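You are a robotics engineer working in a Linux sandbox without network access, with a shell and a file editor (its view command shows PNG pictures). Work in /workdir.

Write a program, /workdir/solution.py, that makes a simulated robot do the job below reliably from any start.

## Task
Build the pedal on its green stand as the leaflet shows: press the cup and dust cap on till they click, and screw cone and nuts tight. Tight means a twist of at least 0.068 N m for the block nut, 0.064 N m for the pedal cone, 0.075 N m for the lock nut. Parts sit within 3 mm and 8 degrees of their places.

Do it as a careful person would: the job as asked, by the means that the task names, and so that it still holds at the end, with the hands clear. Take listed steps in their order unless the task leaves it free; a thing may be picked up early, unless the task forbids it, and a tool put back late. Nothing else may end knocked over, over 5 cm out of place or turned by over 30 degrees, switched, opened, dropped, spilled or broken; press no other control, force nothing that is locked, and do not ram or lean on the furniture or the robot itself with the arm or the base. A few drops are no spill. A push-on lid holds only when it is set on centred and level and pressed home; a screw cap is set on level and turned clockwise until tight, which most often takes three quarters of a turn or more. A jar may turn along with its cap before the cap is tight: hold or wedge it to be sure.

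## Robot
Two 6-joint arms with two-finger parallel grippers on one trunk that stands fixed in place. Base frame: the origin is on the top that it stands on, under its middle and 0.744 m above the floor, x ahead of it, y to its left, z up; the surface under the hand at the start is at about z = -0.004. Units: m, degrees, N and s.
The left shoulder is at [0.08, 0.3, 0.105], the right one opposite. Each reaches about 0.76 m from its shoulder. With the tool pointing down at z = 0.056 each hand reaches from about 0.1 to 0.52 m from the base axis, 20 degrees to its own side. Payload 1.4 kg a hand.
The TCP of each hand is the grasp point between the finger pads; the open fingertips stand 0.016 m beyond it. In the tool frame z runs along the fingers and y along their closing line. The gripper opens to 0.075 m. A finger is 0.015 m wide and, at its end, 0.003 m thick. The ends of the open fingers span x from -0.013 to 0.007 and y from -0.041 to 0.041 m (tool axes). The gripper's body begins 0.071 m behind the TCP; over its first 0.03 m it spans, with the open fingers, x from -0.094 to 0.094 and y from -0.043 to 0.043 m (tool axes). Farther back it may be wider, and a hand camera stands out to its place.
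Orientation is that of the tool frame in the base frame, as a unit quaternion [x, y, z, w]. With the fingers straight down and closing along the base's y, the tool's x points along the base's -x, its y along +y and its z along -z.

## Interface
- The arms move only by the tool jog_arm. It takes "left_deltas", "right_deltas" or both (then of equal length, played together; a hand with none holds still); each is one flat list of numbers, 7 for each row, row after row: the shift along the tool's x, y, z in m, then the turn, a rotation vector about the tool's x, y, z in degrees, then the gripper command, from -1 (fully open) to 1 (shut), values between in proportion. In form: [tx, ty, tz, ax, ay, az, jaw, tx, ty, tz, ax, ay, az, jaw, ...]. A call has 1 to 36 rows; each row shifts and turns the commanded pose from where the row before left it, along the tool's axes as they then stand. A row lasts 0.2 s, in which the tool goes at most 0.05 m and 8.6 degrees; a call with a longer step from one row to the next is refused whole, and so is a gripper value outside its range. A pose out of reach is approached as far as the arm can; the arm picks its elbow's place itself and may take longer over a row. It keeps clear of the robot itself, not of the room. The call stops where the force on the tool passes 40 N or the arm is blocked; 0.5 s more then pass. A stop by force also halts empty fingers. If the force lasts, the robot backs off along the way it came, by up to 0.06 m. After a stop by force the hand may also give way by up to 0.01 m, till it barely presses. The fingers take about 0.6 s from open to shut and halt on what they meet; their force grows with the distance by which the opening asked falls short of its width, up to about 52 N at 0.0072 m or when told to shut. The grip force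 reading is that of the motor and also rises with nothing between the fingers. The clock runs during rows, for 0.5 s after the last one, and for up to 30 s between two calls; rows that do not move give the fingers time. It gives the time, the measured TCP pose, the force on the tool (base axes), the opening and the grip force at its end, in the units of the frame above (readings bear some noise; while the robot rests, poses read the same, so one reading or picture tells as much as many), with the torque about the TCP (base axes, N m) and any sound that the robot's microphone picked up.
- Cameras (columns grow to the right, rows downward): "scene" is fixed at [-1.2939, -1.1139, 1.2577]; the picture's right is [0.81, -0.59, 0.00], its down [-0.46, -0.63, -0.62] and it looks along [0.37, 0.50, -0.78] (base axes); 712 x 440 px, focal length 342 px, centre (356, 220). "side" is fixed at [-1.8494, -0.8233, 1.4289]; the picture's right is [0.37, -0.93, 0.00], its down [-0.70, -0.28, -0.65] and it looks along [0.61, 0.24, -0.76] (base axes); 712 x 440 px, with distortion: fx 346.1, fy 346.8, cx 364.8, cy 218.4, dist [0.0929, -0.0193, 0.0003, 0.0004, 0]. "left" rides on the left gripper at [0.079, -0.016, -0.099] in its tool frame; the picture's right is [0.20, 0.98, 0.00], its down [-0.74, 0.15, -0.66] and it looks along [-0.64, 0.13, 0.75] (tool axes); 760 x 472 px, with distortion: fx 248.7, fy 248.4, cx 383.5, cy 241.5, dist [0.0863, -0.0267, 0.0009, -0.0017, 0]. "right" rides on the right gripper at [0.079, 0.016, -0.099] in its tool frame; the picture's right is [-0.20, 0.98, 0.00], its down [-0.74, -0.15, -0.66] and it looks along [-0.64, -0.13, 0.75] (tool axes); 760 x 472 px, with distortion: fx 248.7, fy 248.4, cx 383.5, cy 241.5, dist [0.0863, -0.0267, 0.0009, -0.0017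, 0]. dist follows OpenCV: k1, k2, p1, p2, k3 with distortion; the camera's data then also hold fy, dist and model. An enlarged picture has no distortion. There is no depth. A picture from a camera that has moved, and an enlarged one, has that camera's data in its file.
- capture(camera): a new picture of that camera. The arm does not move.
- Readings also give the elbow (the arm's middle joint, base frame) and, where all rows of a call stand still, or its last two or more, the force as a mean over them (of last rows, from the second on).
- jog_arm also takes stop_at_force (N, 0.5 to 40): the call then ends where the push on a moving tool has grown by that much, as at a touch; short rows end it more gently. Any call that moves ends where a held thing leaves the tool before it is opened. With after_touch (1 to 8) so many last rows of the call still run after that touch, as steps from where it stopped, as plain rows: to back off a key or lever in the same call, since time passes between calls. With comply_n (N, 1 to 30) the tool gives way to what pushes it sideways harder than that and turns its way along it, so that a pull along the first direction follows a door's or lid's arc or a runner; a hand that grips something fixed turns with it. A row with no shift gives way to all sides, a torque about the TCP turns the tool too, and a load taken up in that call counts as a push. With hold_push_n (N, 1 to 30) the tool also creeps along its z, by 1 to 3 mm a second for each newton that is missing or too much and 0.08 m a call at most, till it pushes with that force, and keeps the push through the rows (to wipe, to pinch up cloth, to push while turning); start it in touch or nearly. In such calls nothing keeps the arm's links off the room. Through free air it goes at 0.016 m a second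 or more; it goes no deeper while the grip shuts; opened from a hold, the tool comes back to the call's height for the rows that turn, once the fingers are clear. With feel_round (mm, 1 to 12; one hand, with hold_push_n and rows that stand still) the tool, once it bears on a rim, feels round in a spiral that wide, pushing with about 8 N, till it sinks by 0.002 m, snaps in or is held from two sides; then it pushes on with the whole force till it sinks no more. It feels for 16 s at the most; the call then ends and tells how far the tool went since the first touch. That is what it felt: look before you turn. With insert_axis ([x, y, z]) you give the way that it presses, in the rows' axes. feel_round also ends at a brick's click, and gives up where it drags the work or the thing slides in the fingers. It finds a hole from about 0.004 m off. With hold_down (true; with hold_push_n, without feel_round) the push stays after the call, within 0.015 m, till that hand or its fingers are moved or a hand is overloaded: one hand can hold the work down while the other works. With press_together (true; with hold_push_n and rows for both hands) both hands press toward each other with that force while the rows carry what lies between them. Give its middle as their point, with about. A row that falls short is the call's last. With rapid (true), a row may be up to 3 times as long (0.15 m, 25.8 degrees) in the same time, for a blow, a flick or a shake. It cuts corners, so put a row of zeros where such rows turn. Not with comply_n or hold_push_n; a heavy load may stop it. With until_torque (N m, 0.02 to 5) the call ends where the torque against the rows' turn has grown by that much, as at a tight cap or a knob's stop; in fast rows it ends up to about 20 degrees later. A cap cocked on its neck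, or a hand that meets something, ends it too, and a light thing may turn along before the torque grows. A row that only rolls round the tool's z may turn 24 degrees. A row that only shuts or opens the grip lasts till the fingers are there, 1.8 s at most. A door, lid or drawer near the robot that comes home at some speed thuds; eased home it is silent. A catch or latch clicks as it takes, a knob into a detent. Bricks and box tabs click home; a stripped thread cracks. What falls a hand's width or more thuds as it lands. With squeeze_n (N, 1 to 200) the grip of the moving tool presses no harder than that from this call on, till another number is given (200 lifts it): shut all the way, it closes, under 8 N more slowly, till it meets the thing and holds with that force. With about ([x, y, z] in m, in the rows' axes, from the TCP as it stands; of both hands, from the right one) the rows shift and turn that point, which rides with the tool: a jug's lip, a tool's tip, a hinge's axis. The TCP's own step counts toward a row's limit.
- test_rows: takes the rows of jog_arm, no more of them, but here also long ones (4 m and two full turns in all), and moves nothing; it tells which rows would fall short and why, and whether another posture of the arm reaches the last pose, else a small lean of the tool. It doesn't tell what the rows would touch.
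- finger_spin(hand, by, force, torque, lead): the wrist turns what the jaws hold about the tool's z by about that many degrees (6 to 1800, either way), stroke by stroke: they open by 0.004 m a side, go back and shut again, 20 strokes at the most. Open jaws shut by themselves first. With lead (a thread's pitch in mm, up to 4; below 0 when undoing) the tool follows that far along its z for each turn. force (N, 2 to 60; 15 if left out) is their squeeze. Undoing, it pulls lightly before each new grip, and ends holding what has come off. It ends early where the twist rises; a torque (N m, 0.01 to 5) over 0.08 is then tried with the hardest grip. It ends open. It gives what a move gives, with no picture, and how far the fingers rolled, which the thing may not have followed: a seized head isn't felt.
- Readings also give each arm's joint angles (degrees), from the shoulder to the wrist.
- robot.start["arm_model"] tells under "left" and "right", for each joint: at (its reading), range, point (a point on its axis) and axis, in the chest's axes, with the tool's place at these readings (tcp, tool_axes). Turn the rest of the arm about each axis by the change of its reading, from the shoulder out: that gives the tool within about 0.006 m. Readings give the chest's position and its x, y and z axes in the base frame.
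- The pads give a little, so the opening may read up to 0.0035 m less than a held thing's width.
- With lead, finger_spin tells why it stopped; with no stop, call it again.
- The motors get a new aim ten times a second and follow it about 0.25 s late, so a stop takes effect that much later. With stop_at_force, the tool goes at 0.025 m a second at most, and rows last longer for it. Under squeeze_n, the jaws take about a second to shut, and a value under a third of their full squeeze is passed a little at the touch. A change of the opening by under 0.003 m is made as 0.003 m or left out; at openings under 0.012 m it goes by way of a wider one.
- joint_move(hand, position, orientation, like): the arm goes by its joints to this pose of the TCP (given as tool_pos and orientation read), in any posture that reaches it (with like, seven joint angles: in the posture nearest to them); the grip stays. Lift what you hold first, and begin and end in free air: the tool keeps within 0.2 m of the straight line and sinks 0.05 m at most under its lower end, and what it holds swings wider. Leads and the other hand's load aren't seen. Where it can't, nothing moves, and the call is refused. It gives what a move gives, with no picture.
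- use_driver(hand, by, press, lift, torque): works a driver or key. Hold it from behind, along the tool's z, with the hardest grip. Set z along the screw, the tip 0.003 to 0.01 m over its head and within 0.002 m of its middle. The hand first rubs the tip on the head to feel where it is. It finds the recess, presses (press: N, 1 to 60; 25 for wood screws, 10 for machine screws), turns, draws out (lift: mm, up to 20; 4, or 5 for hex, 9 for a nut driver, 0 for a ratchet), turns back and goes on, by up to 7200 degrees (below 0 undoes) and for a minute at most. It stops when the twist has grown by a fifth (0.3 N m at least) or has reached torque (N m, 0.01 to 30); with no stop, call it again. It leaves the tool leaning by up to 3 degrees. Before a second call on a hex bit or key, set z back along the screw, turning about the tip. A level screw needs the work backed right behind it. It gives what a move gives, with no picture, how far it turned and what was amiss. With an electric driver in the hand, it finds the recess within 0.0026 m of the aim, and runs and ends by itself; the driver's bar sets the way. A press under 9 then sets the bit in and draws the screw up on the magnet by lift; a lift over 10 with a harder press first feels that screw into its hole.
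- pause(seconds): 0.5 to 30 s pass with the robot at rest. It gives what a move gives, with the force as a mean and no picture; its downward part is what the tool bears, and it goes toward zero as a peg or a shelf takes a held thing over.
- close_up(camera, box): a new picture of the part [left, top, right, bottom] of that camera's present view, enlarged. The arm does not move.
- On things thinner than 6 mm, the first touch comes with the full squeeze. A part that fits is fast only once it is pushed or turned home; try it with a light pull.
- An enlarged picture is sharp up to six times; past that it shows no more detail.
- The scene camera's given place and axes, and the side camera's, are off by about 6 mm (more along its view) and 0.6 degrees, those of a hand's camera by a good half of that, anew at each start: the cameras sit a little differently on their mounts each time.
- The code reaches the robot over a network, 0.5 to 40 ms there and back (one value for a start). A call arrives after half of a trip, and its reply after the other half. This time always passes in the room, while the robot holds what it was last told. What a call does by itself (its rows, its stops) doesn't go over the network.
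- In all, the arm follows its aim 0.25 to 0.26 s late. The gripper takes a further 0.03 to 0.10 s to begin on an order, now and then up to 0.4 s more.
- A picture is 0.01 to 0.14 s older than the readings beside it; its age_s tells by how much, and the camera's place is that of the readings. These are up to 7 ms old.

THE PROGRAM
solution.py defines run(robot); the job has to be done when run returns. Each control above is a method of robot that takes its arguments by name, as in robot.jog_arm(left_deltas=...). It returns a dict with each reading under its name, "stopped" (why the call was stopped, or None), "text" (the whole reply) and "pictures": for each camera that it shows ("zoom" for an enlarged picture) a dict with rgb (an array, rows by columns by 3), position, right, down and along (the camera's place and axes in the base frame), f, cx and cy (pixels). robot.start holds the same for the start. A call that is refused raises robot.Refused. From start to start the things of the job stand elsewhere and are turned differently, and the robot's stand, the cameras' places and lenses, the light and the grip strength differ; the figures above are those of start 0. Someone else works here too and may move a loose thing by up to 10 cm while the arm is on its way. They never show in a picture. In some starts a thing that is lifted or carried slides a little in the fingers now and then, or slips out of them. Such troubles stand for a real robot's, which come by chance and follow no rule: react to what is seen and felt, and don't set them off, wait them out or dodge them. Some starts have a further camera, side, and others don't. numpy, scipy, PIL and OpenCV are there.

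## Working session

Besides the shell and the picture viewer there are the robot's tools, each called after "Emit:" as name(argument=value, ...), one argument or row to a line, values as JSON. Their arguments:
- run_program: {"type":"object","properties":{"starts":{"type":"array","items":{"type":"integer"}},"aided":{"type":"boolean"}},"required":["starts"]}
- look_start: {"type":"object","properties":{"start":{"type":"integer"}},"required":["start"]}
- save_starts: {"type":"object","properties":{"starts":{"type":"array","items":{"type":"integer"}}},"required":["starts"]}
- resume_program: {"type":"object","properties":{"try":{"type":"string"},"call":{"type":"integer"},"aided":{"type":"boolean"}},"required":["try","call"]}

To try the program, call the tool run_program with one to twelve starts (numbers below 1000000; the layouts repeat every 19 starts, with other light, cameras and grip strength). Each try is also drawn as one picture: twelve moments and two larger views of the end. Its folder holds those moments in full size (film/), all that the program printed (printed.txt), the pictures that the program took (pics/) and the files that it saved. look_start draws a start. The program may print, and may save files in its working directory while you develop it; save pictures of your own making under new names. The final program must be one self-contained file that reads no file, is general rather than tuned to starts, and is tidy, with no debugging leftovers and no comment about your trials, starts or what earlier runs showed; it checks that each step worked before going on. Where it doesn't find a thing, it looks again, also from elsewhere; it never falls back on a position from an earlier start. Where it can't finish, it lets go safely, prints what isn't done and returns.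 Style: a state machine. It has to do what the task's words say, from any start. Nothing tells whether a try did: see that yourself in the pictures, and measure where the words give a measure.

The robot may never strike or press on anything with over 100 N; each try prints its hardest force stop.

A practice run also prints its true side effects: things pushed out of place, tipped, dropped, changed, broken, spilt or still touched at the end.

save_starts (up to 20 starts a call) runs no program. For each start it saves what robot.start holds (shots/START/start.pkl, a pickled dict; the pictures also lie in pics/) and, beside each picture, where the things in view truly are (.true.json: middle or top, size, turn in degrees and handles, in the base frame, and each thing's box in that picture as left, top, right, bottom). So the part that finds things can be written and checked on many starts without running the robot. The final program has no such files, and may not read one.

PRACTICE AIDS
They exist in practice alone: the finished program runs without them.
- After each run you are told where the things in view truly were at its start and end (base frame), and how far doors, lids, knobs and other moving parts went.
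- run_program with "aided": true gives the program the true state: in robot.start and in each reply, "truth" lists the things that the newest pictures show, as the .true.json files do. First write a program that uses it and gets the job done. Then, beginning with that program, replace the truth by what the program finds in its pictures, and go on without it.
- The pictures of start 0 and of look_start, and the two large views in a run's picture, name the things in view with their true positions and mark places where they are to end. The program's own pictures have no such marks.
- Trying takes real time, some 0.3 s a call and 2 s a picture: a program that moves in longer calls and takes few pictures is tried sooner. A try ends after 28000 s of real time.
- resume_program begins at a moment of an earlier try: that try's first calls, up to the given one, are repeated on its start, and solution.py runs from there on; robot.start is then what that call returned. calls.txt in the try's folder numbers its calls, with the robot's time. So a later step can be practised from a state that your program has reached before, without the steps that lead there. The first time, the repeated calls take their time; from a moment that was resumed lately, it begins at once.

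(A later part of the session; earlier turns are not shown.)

Emit:
resume_program(
  try="014_start18",
  call=1018,
  aided=true,
)

```text
start 18: the program crashed; ended at 2386 s after 857 calls; force stops 0; side effects: rp base is still touched; rp cone is still touched; picture: runs/017_start18/film.png
truly, at the start (base frame, m): chrome barrel middle [0.425, 0.106, 0.043], turned -98.0 degrees; tread block middle [0.272, 0.01, 0.043], turned 15.0 degrees; tread block middle [0.384, 0.322, 0.031], turned -137.0 degrees; end plate middle [0.336, 0.155, 0.013], turned -98.0 degrees; ball cage middle [0.383, -0.176, 0.013], turned -98.0 degrees; block nut middle [0.374, 0.24, 0.012], turned -98.0 degrees; block nut middle [0.325, 0.248, 0.012], turned -98.0 degrees; pedal cup middle [0.432, -0.06, 0.01], turned -96.0 degrees; pedal cone middle [0.375, -0.235, 0.013], turned -98.0 degrees; dust cap middle [0.331, -0.225, 0.016], turned 51.0 degrees; green work shorts middle [0.46, 0.507, 0.024], its own corners (two of the hem, then the upper outer ends) [[0.477, 0.55, -0.008], [0.347, 0.561, -0.008], [0.333, 0.457, -0.003], [0.476, 0.41, -0.007]], the middle of its top edge [0.382, 0.498, -0.008], 18% lying open; pedal stand middle [0.359, 0.0, 0.085], turned -98.0 degrees; rubber-block footpedal board middle [0.359, 0.0, 0.004], turned -98.0 degrees; leaflet middle [0.621, -0.013, 0.124], turned -108.0 degrees
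truly, at the end (base frame, m): chrome barrel middle [0.36, -0.001, 0.099], turned -99.0 degrees; tread block middle [0.363, 0.025, 0.099], turned -9.0 degrees; tread block middle [0.356, -0.026, 0.099], turned 83.0 degrees; end plate middle [0.359, 0.0, 0.14], turned -99.0 degrees; ball cage middle [0.36, 0.0, 0.146], turned -63.0 degrees; copper washer middle [0.304, -0.103, 0.013], turned -98.0 degrees; block nut middle [0.364, 0.025, 0.145], turned 98.0 degrees; block nut middle [0.356, -0.026, 0.145], turned -175.0 degrees; pedal cup middle [0.36, 0.0, 0.143], turned -126.0 degrees; pedal cone middle [0.36, 0.0, 0.153], turned -99.0 degrees; lock nut middle [0.295, -0.163, 0.012], turned -98.0 degrees; dust cap middle [0.331, -0.226, 0.016], turned 51.0 degrees; pedal stand middle [0.36, 0.0, 0.085], turned -99.0 degrees; rubber-block footpedal board middle [0.359, 0.0, 0.004], turned -98.0 degrees; leaflet middle [0.621, -0.013, 0.124], turned -108.0 degrees
Traceback (most recent call last):
  File "solution.py", line 1989, in run
    if s.fixing: note('fixed',getattr(h,s.fixing)(p,s)); c.follow_stand(min(c.arms,key=lambda a:norm(a.hand[:2,3])))
                              ~~~~~~~~~~~~~~~~~~~^^^^^
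  File "solution.py", line 1868, in screw
    end, twists = self.stroke(descent, step, max(height - 2 * MM, step.seat * MM), azimuths, squeeze, enough)
                  ~~~~~~~~~~~^^^^^^^^^^^^^^^^^^^^^^^^^^^^^^^^^^^^^^^^^^^^^^^^^^^^^^^^^^^^^^^^^^^^^^^^^^^^^^^^
  File "solution.py", line 1832, in stroke
    self.swing(arm, descent.grip, step, height - 0.5 * MM, start, end, False)
    ~~~~~~~~~~^^^^^^^^^^^^^^^^^^^^^^^^^^^^^^^^^^^^^^^^^^^^^^^^^^^^^^^^^^^^^^^
  File "solution.py", line 1808, in swing
    arm.drive(path[1:], free)
    ~~~~~~~~~^^^^^^^^^^^^^^^^
  File "solution.py", line 912, in drive
    raise Setback(f"the {self.side} arm was stopped: {stopped}")
<run_path>.Setback: the left arm was stopped: stopped in row 20 (left hand): the held thing left the tool; the commanded pose is now the measured one
```

```bash
cd /workdir && wc -l src/*.py dev/*.py && ls runs/017_start18/ck*.pkl && cat dev/sc dev/lg
```

```text
   113 src/a_geom.py
   195 src/b_shape.py
   188 src/c_kit.py
   193 src/d_view.py
   100 src/e_kin.py
   215 src/f_arm.py
    94 src/g_find.py
   193 src/h_cell.py
   114 src/i_gauge.py
   207 src/j_plan.py
   174 src/k_skill.py
   131 src/l_fix.py
    22 dev/an1.py
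    16 dev/an2.py
    21 dev/an3.py
    44 dev/an4.py
    12 dev/an5.py
    32 dev/b1.py
    31 dev/b2.py
    44 dev/b3.py
    14 dev/build.py
    43 dev/bundle.py
    26 dev/common.py
    30 dev/exp1.py
    15 dev/exp10.py
    65 dev/exp2.py
    20 dev/exp3.py
    10 dev/exp4.py
    26 dev/exp5.py
    21 dev/exp6.py
    14 dev/exp7.py
    31 dev/exp8.py
    22 dev/exp9.py
    31 dev/fake.py
    34 dev/fitstand.py
    45 dev/kin.py
    32 dev/look1.py
    13 dev/mont.py
    25 dev/ov.py
    11 dev/parts_data.py
    21 dev/reach.py
    66 dev/rec.py
    11 dev/show.py
    17 dev/t1.py
    10 dev/t2.py
     9 dev/t3.py
    15 dev/t4.py
    17 dev/t5.py
    14 dev/t6.py
  2847 total
runs/017_start18/ck1258.pkl
runs/017_start18/ck1471.pkl
runs/017_start18/ck1515.pkl
runs/017_start18/ck1645.pkl
runs/017_start18/ck1732.pkl
#!/bin/bash
# sc RUN: one line per stroke
awk '/^  at /{gsub(/[\[\]]/," "); z=$4; y=$9} /^  shut/{printf "\nz%.1f y%d | %d w%.1f g%d :",z,y,$2,$3*1000,$4} /^  turned/{printf " %.1f/%d/%d",$3*1000,$4,$5*100} /!!|==|turning|pressing/{printf "\n%s",substr($0,1,150)}' /workdir/runs/$1/log.txt; echo
#!/bin/bash
# lg RUN [grep -v pattern]: compact log
grep -v "${2:-^$}" /workdir/runs/$1/log.txt | sed -E 's/in hand.*//; s/ +/ /g; s/\[ /[/g; s/ \]/]/g; s/([0-9]\.[0-9])[0-9]( |\])/\1\2/g; s/ left / l /; s/ right / r /'
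```

```bash
cd /workdir && cat src/a_geom.py src/b_shape.py src/c_kit.py
```

```text
import copy
import itertools
from collections.abc import Sequence
from dataclasses import dataclass
from functools import cached_property

import cv2
import numpy as np
from scipy.linalg import block_diag
from scipy.spatial import ConvexHull
from scipy.spatial.transform import Rotation

MM = 1e-3
DEG = np.pi / 180
EX, EY, EZ = np.eye(3)


# ---------------------------------------------------------------- geometry

def unit(v):
    v = np.asarray(v, float)
    return v / np.maximum(np.linalg.norm(v, axis=-1, keepdims=True), 1e-12)


def norm(v):
    return float(np.linalg.norm(v))


def wrap(angle, period=2 * np.pi):
    return (angle + period / 2) % period - period / 2


def heading(v):
    return float(np.arctan2(v[1], v[0]))


def level(azimuth):
    return np.array([np.cos(azimuth), np.sin(azimuth), 0.0])


def rotation(vector):
    return cv2.Rodrigues(np.asarray(vector, float))[0]


def rotation_vector(matrix):
    return Rotation.from_matrix(matrix).as_rotvec()


def skew(v):
    return np.array([[0, -v[2], v[1]], [v[2], 0, -v[0]], [-v[1], v[0], 0]], float)


def upright(axis):
    """The least turn that takes z onto axis."""
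    hinge = np.cross(EZ, axis)
    return rotation((unit(hinge) if norm(hinge) > 1e-9 else EX) * np.arctan2(norm(hinge), axis[2]))


def pose(position=(0, 0, 0), axes=None):
    result = np.eye(4)
    result[:3, 3] = position
    if axes is not None:
        result[:3, :3] = axes
    return result


def inverse(frame):
    return pose(-frame[:3, :3].T @ frame[:3, 3], frame[:3, :3].T)


def apply(frame, points):
    return np.asarray(points, float) @ frame[:3, :3].T + frame[:3, 3]


def levelled(frame):
    return pose(frame[:3, 3], rotation(EZ * heading(frame[:3, 0])))


def shifted(frame, by):
    return pose(by) @ frame


def turned(frame, vector, about):
    turn = rotation(vector)
    return pose(about - turn @ about, turn) @ frame


def nudged(frame, twist):
    """The frame after a shift and a turn about its own origin, both in the outer axes."""
    return pose(frame[:3, 3] + twist[:3], rotation(twist[3:]) @ frame[:3, :3])


def difference(frame, reference):
    """The twist that nudges reference onto frame."""
    return np.r_[frame[:3, 3] - reference[:3, 3], rotation_vector(frame[:3, :3] @ reference[:3, :3].T)]


def lever(arm):
    """Maps the twist of a body at one point to its twist at the point that lies arm from there."""
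    result = np.eye(6)
    result[:3, 3:] = -skew(arm)
    return result


def spread(shift, turn):
    return np.diag(np.r_[np.broadcast_to(shift, 3), np.broadcast_to(turn, 3)] ** 2.0)


def hand_axes(azimuth, tilt):
    """Fingers that lean by tilt from straight down toward azimuth and close along a level line."""
    return rotation(EZ * azimuth) @ rotation(-EY * tilt) @ np.diag([-1.0, 1.0, -1.0])
def trace(*a):  # DEV
    with open("log.txt", "a") as f: print(*a, file=f)  # DEV
from a_geom import *


# ---------------------------------------------------------------- shapes

class Shape:
    """A solid made of convex pieces, with the edges by which it is known in a picture. Sizes in mm."""

    def __init__(self, step):
        self.step = step
        self.points = np.zeros((0, 3))
        self.tangents = np.zeros((0, 3))
        self.cones = []
        self.balls = []
        self.pieces = []
        self.hulls = []
        self.corners = np.zeros((0, 3))

    def _edge(self, points, tangents):
        self.points = np.vstack([self.points, points * MM])
        self.tangents = np.vstack([self.tangents, np.broadcast_to(unit(tangents), points.shape)])
        return self

    def _fractions(self, length, least=1):
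        count = max(least, round(length / self.step))
        return (np.arange(count) + 0.5) / count

    def line(self, start, end):
        start, end = np.array(start, float), np.array(end, float)
        return self._edge(start + self._fractions(norm(end - start))[:, None] * (end - start), end - start)

    def ring(self, radius, z, x=0.0, start=0.0, sweep=2 * np.pi):
        angle = start + sweep * self._fractions(sweep * radius, round(2 * sweep))
        c, s = np.cos(angle), np.sin(angle)
        return self._edge(np.c_[x + radius * c, radius * s, z + 0 * c], np.c_[-s, c, 0 * c])

    def solid(self, corners):
        corners = np.array(corners, float) * MM
        self.pieces.append(ConvexHull(corners))
        self.hulls.append(np.unique(self.pieces[-1].equations.round(7), axis=0))
        self.corners = np.vstack([self.corners, corners])
        return self

    def lathe(self, profile, x=0.0, smooth=()):
        """A round body from (radius, z) pairs, bottom up; at the pairs numbered in smooth no edge shows."""
        angle = np.arange(16) * np.pi / 8
        for i, (radius, z) in enumerate(profile):
            if i not in smooth:
                self.ring(radius, z, x)
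        for (r0, z0), (r1, z1) in zip(profile, profile[1:]):
            if z1 > z0:
                self.cones.append((x, r0, z0, r1, z1))
                self.solid([(x + r * np.cos(a), r * np.sin(a), z) for r, z in ((r0, z0), (r1, z1)) for a in angle])
        return self

    def ball(self, centre, radius):
        self.balls.append((centre, radius))
        return self.solid(centre + radius * unit([n for n in itertools.product((-1, 0, 1), repeat=3) if any(n)]))

    def prism(self, polygon, low, high, upright_edges=True):
        for a, b in zip(polygon, np.roll(polygon, 1, axis=0)):
            self.line((*a, low), (*b, low)).line((*a, high), (*b, high))
            if upright_edges:
                self.line((*a, low), (*a, high))
        return self.solid([(*p, z) for p in polygon for z in (low, high)])

    def edges(self, eye):
        """Points and tangents of the fixed edges and of the round sides' outline as seen from eye."""
        points, tangents = [self.points], [self.tangents]
        for x, r0, z0, r1, z1 in self.cones:
            to_eye = eye / MM - (x, 0, z0)
            cosine = (r0 + (r1 - r0) * to_eye[2] / (z1 - z0)) / max(norm(to_eye[:2]), 1e-6)
            if abs(cosine) < 1:
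                along = self._fractions(np.hypot(r1 - r0, z1 - z0))[:, None]
                for sign in (-1, 1):
                    out = level(heading(to_eye) + sign * np.arccos(cosine))
                    start, end = r0 * out + (x, 0, z0), r1 * out + (x, 0, z1)
                    points.append((start + along * (end - start)) * MM)
                    tangents.append(np.tile(unit(end - start), (len(along), 1)))
        for centre, radius in self.balls:
            axes = upright(eye / MM - centre)
            out = np.array([level(angle) for angle in np.arange(8) * np.pi / 4]) @ axes.T
            points.append((centre + radius * out) * MM)
            tangents.append(np.cross(axes[:, 2], out))
        return np.vstack(points), np.vstack(tangents)

    @cached_property
    def box(self):
        return self.corners.min(axis=0), self.corners.max(axis=0)

    @cached_property
    def middle(self):
        return sum(self.box) / 2

    @cached_property
    def radius(self):
        return float(np.linalg.norm(self.corners - self.middle, axis=1).max())

    @cached_property
    def bevelled(self):
        """The pieces' planes, with further ones that touch their sharp corners."""
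        normals = unit([n for n in itertools.product((-1, 0, 1), repeat=3) if 0 < np.count_nonzero(n) < 3])
        return [np.vstack([planes, np.c_[normals, -(normals @ piece.points.T).max(axis=1)]])
                for planes, piece in zip(self.hulls, self.pieces)]

    @cached_property
    def wires(self):
        """Points along all edges of the convex pieces."""
        spacing, points = np.clip(self.radius / 16, 3 * MM, 15 * MM), [self.corners]
        for hull in self.pieces:
            for face, corners in enumerate(hull.simplices):
                for k, neighbour in enumerate(hull.neighbors[face]):
                    if neighbour > face and hull.equations[face, :3] @ hull.equations[neighbour, :3] < 0.999:
                        start, end = hull.points[np.delete(corners, k)]
                        points.append(np.linspace(start, end, int(norm(end - start) / spacing) + 2)[1:-1])
        points = np.vstack(points)
        return points[np.unique(np.round(2 * points / spacing), axis=0, return_index=True)[1]]

    def hides(self, points, eye, margin):
        """Which of the points this solid, grown by margin, hides from eye."""
        result = np.zeros(len(points), bool)
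        sight = eye - points
        nearest = np.clip(((self.middle - points) * sight).sum(axis=1) / (sight ** 2).sum(axis=1), 0, 1)
        passing = np.linalg.norm(points + nearest[:, None] * sight - self.middle, axis=1) < self.radius + margin
        points = points[passing]
        for hull in self.hulls if len(points) else ():
            near = points @ hull[:, :3].T + hull[:, 3] - margin
            rise = hull[:, :3] @ eye + hull[:, 3] - margin - near
            rise[np.abs(rise) < 1e-12] = 1e-12
            crossing = -near / rise
            enter = np.where(rise < 0, crossing, 0.0).max(axis=1, initial=0.0)
            leave = np.where(rise > 0, crossing, 1.0).min(axis=1, initial=1.0)
            result[passing] |= enter < leave
        return result

    def box_gap(self, points):
        return np.linalg.norm(points - np.clip(points, *self.box), axis=-1)

    def gap(self, points, enough):
        """About the least distance between the points and this solid, or enough if it is more than that."""
        points = points[self.box_gap(points) <= max(enough, 0)]
        for planes in self.bevelled if len(points) else ():
            enough = (points @ planes[:, :3].T + planes[:, 3]).max(axis=1).min(initial=enough)
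        return enough


def rectangle(half_x, half_y, x=0.0):
    return np.array([(x + half_x, half_y), (x - half_x, half_y), (x - half_x, -half_y), (x + half_x, -half_y)])


def hexagon(flats):
    return np.array([level(a)[:2] for a in (np.arange(6) + 0.5) * np.pi / 3]) * flats / np.sqrt(3)


def stadium(half_span, radius):
    arc = np.array([level(a)[:2] for a in np.linspace(-np.pi / 2, np.pi / 2, 13)]) * radius + (half_span, 0)
    return np.vstack([arc, -arc])


def hidden(points, eye, bodies, margin):
    """Which of the points the bodies, a list of (shape, pose), hide from eye."""
    result = np.zeros(len(points), bool)
    for shape, frame in bodies:
        back = inverse(frame)
        result |= shape.hides(apply(back, points), apply(back, eye), margin)
    return result


def visible_edges(bodies, eye, blockers=()):
    """Edge points and tangents of the bodies that neither they nor the blockers hide."""
    points, tangents = [], []
    for shape, frame in bodies:
        p, t = shape.edges(apply(inverse(frame), eye))
        points.append(apply(frame, p))
        tangents.append(t @ frame[:3, :3].T)
    points, tangents = np.vstack(points), np.vstack(tangents)
    for group, margin in ((bodies, -0.08 * MM), (blockers, 0.4 * MM)):
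        shown = ~hidden(points, eye, group, margin)
        points, tangents = points[shown], tangents[shown]
    return points, tangents


def clearance(bodies, others, enough):
    """The least distance between two lists of bodies, or enough if it is more than that."""
    for shape, frame in bodies:
        for other, other_frame in others:
            between = inverse(other_frame) @ frame
            if other.box_gap(apply(between, shape.middle)) - shape.radius < enough:
                enough = other.gap(apply(between, shape.wires), enough)
                enough = shape.gap(apply(inverse(between), other.wires), enough)
    return enough


def placed(bodies, frame):
    return [(shape, frame @ own) for shape, own in bodies]
from b_shape import *


# ---------------------------------------------------------------- the robot's and the kit's bodies

def finger_shape(side):
    """One finger in the hand's axes, with its pad in the plane y = 0."""
    shape = Shape(1).line((-4.3, 0, 16), (-37.9, 0.27 * side, -21))
    shape.line((6.5, 3.15 * side, 15), (7.2, 7.6 * side, -11.3)).line((7.2, 7.6 * side, -11.3), (7.4, 11.5 * side, -21))
    shape.step = 0.3
    shape.line((6.5, 0, 16), (-4.3, 0, 16)).line((6.5, 0, 16), (6.5, 2.5 * side, 16))
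    sections = [(16, -4.3, 6.5, 3.0), (-11.3, -29.1, 7.2, 7.6), (-21, -37.9, 7.4, 11.5), (-56, -72, 8, 28), (-71, -88, 8, 8)]
    for pair in zip(sections, sections[1:]):
        shape.solid([(x, y * side, z) for z, far, near, thick in pair for x in (far, near) for y in (0, thick)])
    return shape


def box_shape(x, y, z):
    return Shape(10).solid(list(itertools.product(x, y, z)))


def add_plate(shape, low, high):
    """The outline that both plates of the pedal have."""
    neck = np.arcsin(9.45 / 14)
    for z, side in itertools.product((low, high), (-1, 1)):
        shape.ring(9, z, 26 * side, -side * np.pi / 2, np.pi)
        shape.ring(14, z, 0, neck + (side < 0) * np.pi, np.pi - 2 * neck)
        for y in (-1, 1):
            shape.line((14 * side * np.cos(neck), 9.45 * y, z), (26 * side, 9 * y, z))
    shape.solid([(*p, z) for p in stadium(26, 9) for z in (low, high)])
    return shape.lathe([(14, low), (14, high)], smooth=(0, 1))


def stand_shape():
    shape = Shape(2).prism(rectangle(54.7, 39.7), 2.5, 18.6).lathe([(16, 18.6), (16, 34.1)])
    for side in (-1, 1):
        shape.prism(rectangle(4.9, 11.7, 29 * side), 18.6, 52.6)
    shape.step = 1.2
    for side in (-1, 1):
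        shape.lathe([(2.5, 55.5), (2.5, 137.6), (2.5, 146.75), (1.45, 148)], 26 * side, smooth=(2,))
    shape.lathe([(4.5, 65), (4.5, 138), (3.9, 139), (3.9, 163.5), (2.9, 165)], smooth=(0, 2, 3))
    return add_plate(shape, 53, 55.5)


def leaflet_shape():
    (front, low), (back, high) = LEAFLET_SHEET
    shape = Shape(10).solid([(x, y, z) for x in (-210, 210) for y, z in ((front, low), (97, 0), (97, high), (back, high))])
    for x, y, z in ((-210, front, low), (210, back, high)):
        shape.line((x, front, low), (x, back, high)).line((-210, y, z), (210, y, z))
    return shape


FINGERS = {side: finger_shape(side) for side in (-1, 1)}
PALM = box_shape((-94, 8), (-45, 45), (-100, -71)).lathe([(38, -195), (38, -100)], -44)
CAMERA_CASE = box_shape((-22, 22), (-22, 50), (-26, -1))
LINK_RADII = (45, 42, 38)
POLE = Shape(10).lathe([(50, -10), (50, 30)]).lathe([(25, 30), (25, 700)])
STAND = stand_shape()
BOARD_HALF = np.array([280, 110]) * MM
TABLE_LEVEL = -12 * MM
BOARD = Shape(8).prism(rectangle(*BOARD_HALF / MM), TABLE_LEVEL / MM, 0)
HERE = np.eye(4)
LEAFLET_SHEET = np.array([(-95, 4), (76, 263)])
LEAFLET = leaflet_shape()
TABLE = box_shape((-700, 700), (-500, 400), (-60, -12))
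WALL = box_shape((-700, 900), (390, 600), (0, 800))
CLUTTER = box_shape((-700, 700), (-500, 400), (-60, 85))


def block_shape():
    corners = [(rotation(EZ * k * np.pi / 2) @ (11.5, y, 0))[:2] for k in range(4) for y in (-9.05, 9.05)]
    return Shape(1.5).prism(corners, 0, 80).ring(2.86, 0).ring(2.86, 80)


def plate_shape():
    shape = add_plate(Shape(1), 0.15, 2.35)
    for (radius, x), z in itertools.product([(2.9, -26), (6.85, 0), (2.9, 26)], (0.15, 2.35)):
        shape.ring(radius, z, x)
    return shape


def nut_shape(flats, height, bore):
    return Shape(0.5).prism(hexagon(flats), 0, height).ring(bore, 0).ring(bore, height)


def cage_shape():
    shape = Shape(0.6).lathe([(8.83, 1.65), (8.83, 2.35)]).ring(4.5, 1.65).ring(4.5, 2.35)
    for k in range(11):
        shape.ball(6.8 * level(k * 2 * np.pi / 11) + 2 * EZ, 1.83)
    return shape


@dataclass(frozen=True)
class Band:
    """A place on a part where fingers can close. Sizes in mm, angles in degrees."""
    width: float
    turns: Sequence  # the turns about the part's axis at which they can
    lowest: float  # how far down the fingertips reach when they come from above
    highest: float  # and how far up when they come from below
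    x: float = 0.0


@dataclass(frozen=True, eq=False)
class Kind:
    """A kind of part. Its frame lies in the middle of its underside as it is built in."""
    name: str
    shape: Shape
    folds: int  # how many turns about its axis look alike; 0 if all do
    reversible: bool
    bands: Sequence  # the best one first
    squeeze: float = 18.0

    @property
    def height(self):
        return self.shape.box[1][2]

    def spins(self, spacing):
        """Turns about its axis, about spacing apart, that make it look different."""
        count = round(2 * np.pi / self.folds / spacing) if self.folds else 1
        return [pose(axes=rotation(EZ * 2 * np.pi * k / max(count * self.folds, 1))) for k in range(count)]


ALL_ROUND, FOUR_FLATS, SIX_FLATS = range(0, 360, 15), range(0, 360, 90), range(30, 360, 60)
BARREL = Kind("barrel", Shape(1).lathe([(8.73, 0), (8.73, 80)]).ring(6.63, 0).ring(6.63, 80),
              0, True, [Band(17.5, ALL_ROUND, 55, 25)], 30)
BLOCK = Kind("tread block", block_shape(), 4, True, [Band(23, FOUR_FLATS, 55, 25), Band(23, FOUR_FLATS, 68, 12)], 35)
PLATE = Kind("end plate", plate_shape(), 2, True, [Band(18.4, (0, 180), -5, 7.5, x) for x in (-21, 21)])
NUT = Kind("block nut", nut_shape(10, 6.9, 2.76), 6, True, [Band(10, SIX_FLATS, -1, 8), Band(10, SIX_FLATS, 1, 6)])
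CUP = Kind("cup", Shape(0.8).lathe([(6.4, 0), (6.4, 6), (13, 6), (13, 8), (11.1, 8), (11.1, 14)]).ring(9.77, 14).ring(4.9, 0),
           0, False, [Band(22.2, ALL_ROUND, 8.8, None), Band(26, ALL_ROUND, None, 13)])
CAGE = Kind("ball cage", cage_shape(), 11, True, [Band(17.6, ALL_ROUND, -3.5, 7.5), Band(17.6, ALL_ROUND, 0.4, 3.6)])
CONE = Kind("cone", Shape(0.6).prism(hexagon(14), 2.6, 9.4).lathe([(5.5, 0), (8.55, 2.6)]).ring(4.23, 9.4).ring(4.23, 0),
            6, False, [Band(14, SIX_FLATS, 3.2, None), Band(17, ALL_ROUND, None, 5)])
WASHER = Kind("washer", Shape(0.5).lathe([(8, 0.2), (8, 1.35)]).ring(4.22, 0.2).ring(4.22, 1.35),
              0, True, [Band(16, ALL_ROUND, -5, 6.5), Band(16, ALL_ROUND, 0.1, 1.5)])
LOCK_NUT = Kind("lock nut", nut_shape(12, 6.5, 4.18), 6, True, [Band(12, SIX_FLATS, 0.5, 6), Band(12, SIX_FLATS, 1.5, 5)])
CAP = Kind("dust cap", Shape(0.8).lathe([(13, 0), (13, 22), (10.65, 26)], smooth=(1,)).ring(11.9, 0),
           0, False, [Band(26, ALL_ROUND, 8, 14)], 25)


@dataclass(frozen=True, eq=False)
class Step:
    """One step of the leaflet. Lengths in mm."""
    kind: Kind
    x: float  # which of the two rods and the spindle takes the part
    mouths: tuple  # the heights at which it has to find its way over or into something
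    rest: float  # the height to which it slides
    seat: float  # the height at which it ends
    peg: tuple  # where the board has a peg for it
    fixing: str = None
    hold: Band = None  # where the fingers screw or press it
    torque: float = 0.0

    def frame(self, height=None, yaw=0.0):
        return pose((self.x * MM, 0, self.seat * MM if height is None else height), rotation(EZ * yaw))


STEPS = [Step(BARREL, 0, (165,), 55.5, 55.5, (-115, 50, 0)),
         Step(BLOCK, -26, (148,), 55.5, 55.5, (-235, 50, 0)),
         Step(BLOCK, 26, (148,), 55.5, 55.5, (-175, 50, 0)),
         Step(PLATE, 0, (165, 148), 135.5, 135.5, (-150, -45, 9)),
         Step(NUT, -26, (148,), 143, 138, (-240, -70, 6), "screw", Band(10, SIX_FLATS, 1, None), 0.068),
         Step(NUT, 26, (148,), 143, 138, (-240, -20, 6), "screw", Band(10, SIX_FLATS, 1, None), 0.068),
         Step(CUP, 0, (165, 138), 134, 132, (110, 50, 4), "press", Band(22.2, ALL_ROUND, 9.2, None)),
         Step(CAGE, 0, (165,), 140, 140, (170, 50, 8)),
         Step(CONE, 0, (165,), 150, 142, (230, 50, 5), "screw", Band(14, SIX_FLATS, 4.5, None), 0.064),
         Step(WASHER, 0, (165,), 151.4, 151.4, (110, -40, 9)),
         Step(LOCK_NUT, 0, (165,), 158, 153, (170, -40, 6), "screw", Band(12, SIX_FLATS, 0.8, None), 0.075),
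         Step(CAP, 0, (165, 146), 142, 140, (230, -40, 0), "press", Band(0, ALL_ROUND, 27, None))]


@dataclass(eq=False)
class Part:
    """A part, with its pose on the board or, while an arm holds it, in that hand."""
    kind: Kind
    frame: np.ndarray = None
    doubt: np.ndarray = None
    holder: object = None
    band: Band = None
    step: Step = None

    @property
    def shape(self):
        return self.kind.shape

    @property
    def place(self):
        return self.holder.hand @ self.frame if self.holder else self.frame
```

```bash
cd /workdir && cat src/d_view.py src/e_kin.py
```

```text
from c_kit import *


# ---------------------------------------------------------------- pictures

class Camera:
    """A lens at a pose, with the bodies that stand in its way."""

    def __init__(self, picture, frame, blockers=()):
        self.frame = frame
        self.blockers = list(blockers)
        self.focal = np.array([picture["f"], picture.get("fy", picture["f"])], float)
        self.centre = np.array([picture["cx"], picture["cy"]], float) - 0.5
        self.dist = np.array(picture.get("dist", np.zeros(5)), float)
        self.size = np.array(picture["rgb"].shape[1::-1])

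    @property
    def eye(self):
        return self.frame[:3, 3]

    def moved(self, frame):
        result = copy.copy(self)
        result.frame, result.blockers = frame @ self.frame, placed(self.blockers, frame)
        return result

    def project(self, points):
        local = apply(inverse(self.frame), np.atleast_2d(points))
        x, y = (local[:, :2] / np.maximum(local[:, 2:], 1e-3)).T
        k1, k2, p1, p2, _ = self.dist
        r2 = np.minimum(x * x + y * y, 3.2)
        radial = 1 + k1 * r2 + k2 * r2 * r2
        bent = np.c_[x * radial + 2 * p1 * x * y + p2 * (r2 + 2 * x * x),
                     y * radial + 2 * p2 * x * y + p1 * (r2 + 2 * y * y)]
        return np.where((r2 < 3.2)[:, None], bent, np.c_[x, y]) * self.focal + self.centre

    def rays(self, pixels):
        seen = ((np.atleast_2d(pixels) - self.centre) / self.focal).reshape(-1, 1, 2)
        flat = cv2.undistortPoints(seen, np.eye(3), self.dist).reshape(-1, 2)
        return unit(np.c_[flat, np.ones(len(flat))]) @ self.frame[:3, :3].T

    def inside(self, pixels, border=3):
        return ((pixels > border) & (pixels < self.size - 1 - border)).all(axis=1)

    def sees(self, points, border=3):
        return self.inside(self.project(points), border) & ~hidden(points, self.eye, self.blockers, 0.4 * MM)


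class View(Camera):
    """One picture and the camera that took it."""
    BINS = 12
    ranging = True  # whether a body's size in the picture may tell its distance

    def __init__(self, picture, frame, blockers=()):
        super().__init__(picture, frame, blockers)
        self.rgb = picture["rgb"]
        r, g, b = cv2.split(np.log(cv2.GaussianBlur(self.rgb.astype(np.float32), (0, 0), 0.9) + 25))
        self.tone = cv2.merge([(r + g + b) / 3, 1.2 * (r - b), 1.2 * (g - (r + b) / 2)])
        self.slope_u = cv2.Sobel(self.tone, cv2.CV_32F, 1, 0, scale=1 / 8)
        self.slope_v = cv2.Sobel(self.tone, cv2.CV_32F, 0, 1, scale=1 / 8)
        strength = np.sqrt((self.slope_u[::4, ::4] ** 2 + self.slope_v[::4, ::4] ** 2).sum(axis=2))
        self.faint = max(0.012, 2.5 * float(np.percentile(strength, 40)))
        self._maps = {}

    def sample(self, image, pixels):
        return cv2.remap(image, pixels.astype(np.float32), None, cv2.INTER_LINEAR, borderMode=cv2.BORDER_REPLICATE)

    def trace(self, points, tangents):
        """Where edge points show, and the edges' normals there."""
        pixels = self.project(points)
        along = unit(self.project(points + 0.1 * MM * tangents) - pixels)
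        return pixels, np.c_[-along[:, 1], along[:, 0]]

    def outline(self, bodies):
        points, tangents = visible_edges(bodies, self.eye, self.blockers)
        keep = self.inside(self.project(points))
        return points[keep], tangents[keep]

    def nearest_edges(self, pixels, normals, reach, stride):
        """For each point, how far along its normal the likeliest edge lies, and how clear it is (0 to 1)."""
        steps = np.arange(-np.ceil(reach) - 1, np.ceil(reach) + 2)
        grid = pixels[:, None] + steps[None, :, None] * normals[:, None]
        aside = stride * normals[:, None, ::-1] * (1, -1)  # three samples along an edge even out a thread's teeth
        su, sv = (sum(self.sample(slope, grid + k * aside) for k in (-1, 0, 1)) / 3 for slope in (self.slope_u, self.slope_v))
        nu, nv = normals[:, 0, None, None], normals[:, 1, None, None]
        across = ((su * nu + sv * nv) ** 2).sum(axis=2)
        along = ((sv * nu - su * nv) ** 2).sum(axis=2)
        clear = (across / (across + 6 * along + self.faint ** 2))[:, 1:-1]
        height = np.sqrt(across)
        before, here, after = height[:, :-2], height[:, 1:-1], height[:, 2:]
        peak = (here >= before) & (here > after)
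        offset = steps[1:-1] + np.where(peak, 0.5 * (before - after) / np.minimum(before - 2 * here + after, -1e-9), 0)
        best = np.argmax(peak * clear * here ** 0.3 * np.exp(-0.7 * (offset / reach) ** 2), axis=1)
        rows = np.arange(len(pixels))
        return offset[rows, best], (peak * clear)[rows, best]

    def edge_maps(self, cell):
        """For each edge direction, how clearly such an edge shows near each cell of the picture."""
        if cell not in self._maps:
            uu, vv, uv = ((a * b).sum(axis=2) for a, b in ((self.slope_u, self.slope_u), (self.slope_v, self.slope_v),
                                                           (self.slope_u, self.slope_v)))
            maps = []
            for angle in np.arange(self.BINS) * np.pi / self.BINS:
                c, s = float(np.cos(angle)), float(np.sin(angle))
                across = c * c * uu + s * s * vv + 2 * c * s * uv
                clear = across / (across + 6 * (uu + vv - across) + 3 * self.faint ** 2)
                clear = cv2.dilate(cv2.blur(clear, (3, 3)), np.ones((cell + 1 | 1,) * 2, np.uint8))
                maps.append(cv2.GaussianBlur(clear, (0, 0), cell / 2)[::cell, ::cell])
            self._maps[cell] = np.array(maps)
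        return self._maps[cell]

    def slide(self, bodies, reach, cell, count=1):
        """The best (score, shift in pixels) pairs for the bodies' outline slid over the picture."""
        points, tangents = self.outline(bodies)
        if len(points) < 10:
            return []
        keep = np.linspace(0, len(points) - 1, min(len(points), 220)).astype(int)
        pixels, normals = self.trace(points[keep], tangents[keep])
        span = int(np.ceil(reach / cell))
        maps = np.pad(self.edge_maps(cell), ((0, 0), (span, span + 1), (span, span + 1)), constant_values=0.1)
        bins = np.round(np.arctan2(normals[:, 1], normals[:, 0]) * self.BINS / np.pi).astype(int) % self.BINS
        weights = np.bincount(bins // 2, minlength=self.BINS)[bins // 2] ** -0.5
        total = np.zeros((2 * span + 1,) * 2, np.float32)
        for (u, v), k, weight in zip(np.round(pixels / cell).astype(int), bins, weights / weights.sum()):
            total += np.float32(weight) * maps[k, v:v + 2 * span + 1, u:u + 2 * span + 1]
        squares = np.linspace(-1, 1, 2 * span + 1, dtype=np.float32) ** 2
        total -= 0.06 * (squares[:, None] + squares)
        rows, columns = np.nonzero(total >= cv2.dilate(total, np.ones((5, 5), np.uint8)))
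        order = np.argsort(-total[rows, columns])[:count]
        return [(float(total[rows[i], columns[i]]), cell * np.array([columns[i] - span, rows[i] - span])) for i in order]


@dataclass(eq=False)
class Fit:
    """A pose found in pictures: score is the share of its count edge points that show, info what they tell of it."""
    frame: np.ndarray
    score: float = 0.0
    info: np.ndarray = None
    count: int = 1
    expected: np.ndarray = None
    surprise: float = 0.0

    @property
    def merit(self):
        return self.score - self.surprise / min(self.count, 120)


def fit_edges(views, bodies, frame, covariance, expected=None, reaches=(8, 5, 3, 2)):
    """Moves the bodies' frame until their outline lies on the pictures' edges; covariance is that of expected."""
    expected = frame if expected is None else expected
    prior = np.linalg.inv(covariance + 1e-14 * np.eye(6))
    info, hits = None, []
    for reach in reaches:
        back = inverse(frame)
        outlines = [(view, *view.outline(placed(bodies, frame))) for view in views]
        outlines = [(view, p, t) for view, p, t in outlines if len(p) >= 6]
        if not outlines:
            return Fit(frame)
        per_mm = np.mean([view.focal[0] * MM / norm(p.mean(axis=0) - view.eye) for view, p, _ in outlines])
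        outlines = [(view, apply(back, p), t @ frame[:3, :3]) for view, p, t in outlines]
        noise = np.hypot(0.5, 0.09 * per_mm)
        reach = max(reach, 3 * noise)
        for _ in range(2):
            rows, offsets, clears = [], [], []
            for view, own_points, own_tangents in outlines:
                points = apply(frame, own_points)
                pixels, normals = view.trace(points, own_tangents @ frame[:3, :3].T)
                offset, clear = view.nearest_edges(pixels, normals, reach, 0.3 * per_mm)
                pull = np.stack([((view.project(points + 1e-5 * axis) - pixels) * normals).sum(axis=1) * 1e5
                                 for axis in np.eye(3)], axis=1)
                if not view.ranging:
                    sight = unit(points.mean(axis=0) - view.eye)
                    pull -= np.outer(pull @ sight, sight)
                rows.append(np.c_[pull, np.cross(points - frame[:3, 3], pull)])
                offsets.append(offset)
                clears.append(clear)
            rows, offset, clear = np.vstack(rows), np.concatenate(offsets), np.concatenate(clears)
            drift, step = difference(frame, expected), np.zeros(6)
            trust = min(0.5, 35 / len(offset)) / noise ** 2
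            for width in (reach, 0.7 * reach, 0.5 * reach):
                weight = trust * clear ** 2 / (1 + ((offset - rows @ step) / width) ** 2) ** 2
                info = rows.T @ (rows * weight[:, None])
                step = np.linalg.solve(info + prior, rows.T @ (weight * offset) - prior @ drift)
            hits = clear * np.exp(-0.5 * ((offset - rows @ step) / (1 + noise)) ** 2)
            frame = nudged(frame, step)
    drift = difference(frame, expected)
    return Fit(frame, float(np.mean(hits)), info, len(hits), expected, float(drift @ prior @ drift))


def swung(view, frame, anchor, shift):
    """The frame turned about the camera so that the point anchor shows shift pixels farther on."""
    before, after = unit(anchor - view.eye), view.rays(view.project(anchor) + shift)[0]
    axis = np.cross(before, after)
    return turned(frame, unit(axis) * np.arcsin(min(1.0, norm(axis))), view.eye)
from d_view import *


# ---------------------------------------------------------------- kinematics

def sweep(change):
    """About how far any part of an arm goes at most when its joints turn by change."""
    return float(np.abs(change) @ (0.45, 0.45, 0.35, 0.22, 0.17, 0.14))


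class Linkage:
    """One arm's joints as the robot's model gives them. Angles in radians."""
    JOINTS = [0, 1, 3, 4, 5, 6]
    BALANCE = np.array([1, 1, 1, 0.25, 0.25, 0.25])

    def __init__(self, start, side):
        model = start["arm_model"][side]
        chest = pose(start["chest position"], Rotation.from_matrix(np.transpose(start["chest axes"])).as_matrix())
        self.rest = np.array(model["at"])[self.JOINTS] * DEG
        self.limits = np.array(model["range"])[self.JOINTS] * DEG
        self.points = apply(chest, np.array(model["point"])[self.JOINTS])
        self.axes = unit(np.array(model["axis"])[self.JOINTS]) @ chest[:3, :3].T
        self.tool = chest @ pose(model["tcp"], Rotation.from_matrix(np.transpose(model["tool_axes"])).as_matrix())

    def chain(self, angles):
        """The tool's pose, a point on each joint's axis, and how each link has turned from its rest."""
        turns, points, shift = [np.eye(3)], np.empty((6, 3)), np.zeros(3)
        for i in range(6):
            points[i] = turns[i] @ self.points[i] + shift
            turns.append(turns[i] @ rotation(self.axes[i] * (angles[i] - self.rest[i])))
            shift = points[i] - turns[-1] @ self.points[i]
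        return pose(shift, turns[-1]) @ self.tool, points, np.array(turns)

    def forward(self, angles):
        return self.chain(angles)[0]

    def jacobian(self, angles):
        tool, points, turns = self.chain(angles)
        axes = np.einsum("ijk,ik->ij", turns[:6], self.axes)
        return tool, np.vstack([np.cross(axes, tool[:3, 3] - points).T, axes.T])

    def solve(self, goal, seed):
        """Joint angles near seed for a tool pose, whatever the joints' limits; None if the arm is too short."""
        angles = np.array(seed, float)
        for _ in range(25):
            tool, jacobian = self.jacobian(angles)
            error, jacobian = difference(goal, tool) * self.BALANCE, jacobian * self.BALANCE[:, None]
            if norm(error) < 1e-5:
                return angles
            step = np.linalg.solve(jacobian.T @ jacobian + 1e-5 * np.eye(6), jacobian.T @ error)
            angles += step * min(1.0, 0.5 / np.abs(step).max())
        return None

    def margin(self, angles):
        if angles is None:
            return -np.pi
        return float(min((angles - self.limits[:, 0]).min(), (self.limits[:, 1] - angles).min()))

    def read(self, reply, side):
        """The motors' angles, from the joint readings and the finer reading of the tool's pose together."""
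        angles = np.array(reply[side + "_joint angles"])[self.JOINTS] * DEG
        told = pose(reply[side + "_tool_pos"], Rotation.from_quat(reply[side + "_orientation"]).as_matrix())
        tool, jacobian = self.jacobian(angles)
        weight = np.repeat([1 / (0.1 * MM), 1 / (0.06 * DEG)], 3)
        jacobian = jacobian * weight[:, None]
        return angles + np.linalg.solve(jacobian.T @ jacobian + np.eye(6) / (0.06 * DEG) ** 2,
                                        jacobian.T @ (weight * difference(told, tool)))

    def bent(self, flaws, frame=HERE):
        """A copy that stands at frame and is nudged by one row of flaws at each joint and at the tool."""
        result = copy.deepcopy(self)
        for i, pivot in enumerate([*self.points, self.tool[:3, 3]]):
            frame = frame @ nudged(pose(pivot), flaws[i]) @ pose(-pivot)
            if i < 6:
                result.points[i], result.axes[i] = apply(frame, pivot), frame[:3, :3] @ self.axes[i]
        result.tool = frame @ self.tool
        return result

    def likely_flaws(self):
        """The covariance of the flaws of a light arm."""
        blocks = [spread(20 * MM, np.array([1.5, 1.5, 4]) * DEG)]
        for link, axis in zip(np.diff(self.points, axis=0), self.axes[1:]):
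            blocks.append(spread(0.5 * MM, 0.6 * DEG) + block_diag(np.outer(link, link) * 0.02 ** 2,
                                                                   np.outer(axis, axis) * (2.2 * DEG) ** 2))
        return block_diag(*blocks, spread(3 * MM, 0.5 * DEG))

    def calibrated(self, sightings):
        """The bent copy that best explains the sightings: (motor angles, true tool pose, its covariance)."""
        prior, flaws = np.linalg.inv(self.likely_flaws()), np.zeros((7, 6))
        for _ in range(5):
            linkage, normal, pull = self.bent(flaws), prior.copy(), -prior @ flaws.ravel()
            for angles, seen, covariance in sightings:
                tool, points, turns = linkage.chain(angles)
                rows = np.hstack([lever(tool[:3, 3] - pivot) @ np.kron(np.eye(2), turn)
                                  for pivot, turn in zip([*points, tool[:3, 3]], turns)])
                weighted = np.linalg.solve(covariance, rows).T
                normal += weighted @ rows
                pull += weighted @ difference(seen, tool)
            flaws = flaws + np.linalg.solve(normal, pull).reshape(7, 6)
        return self.bent(flaws)
```

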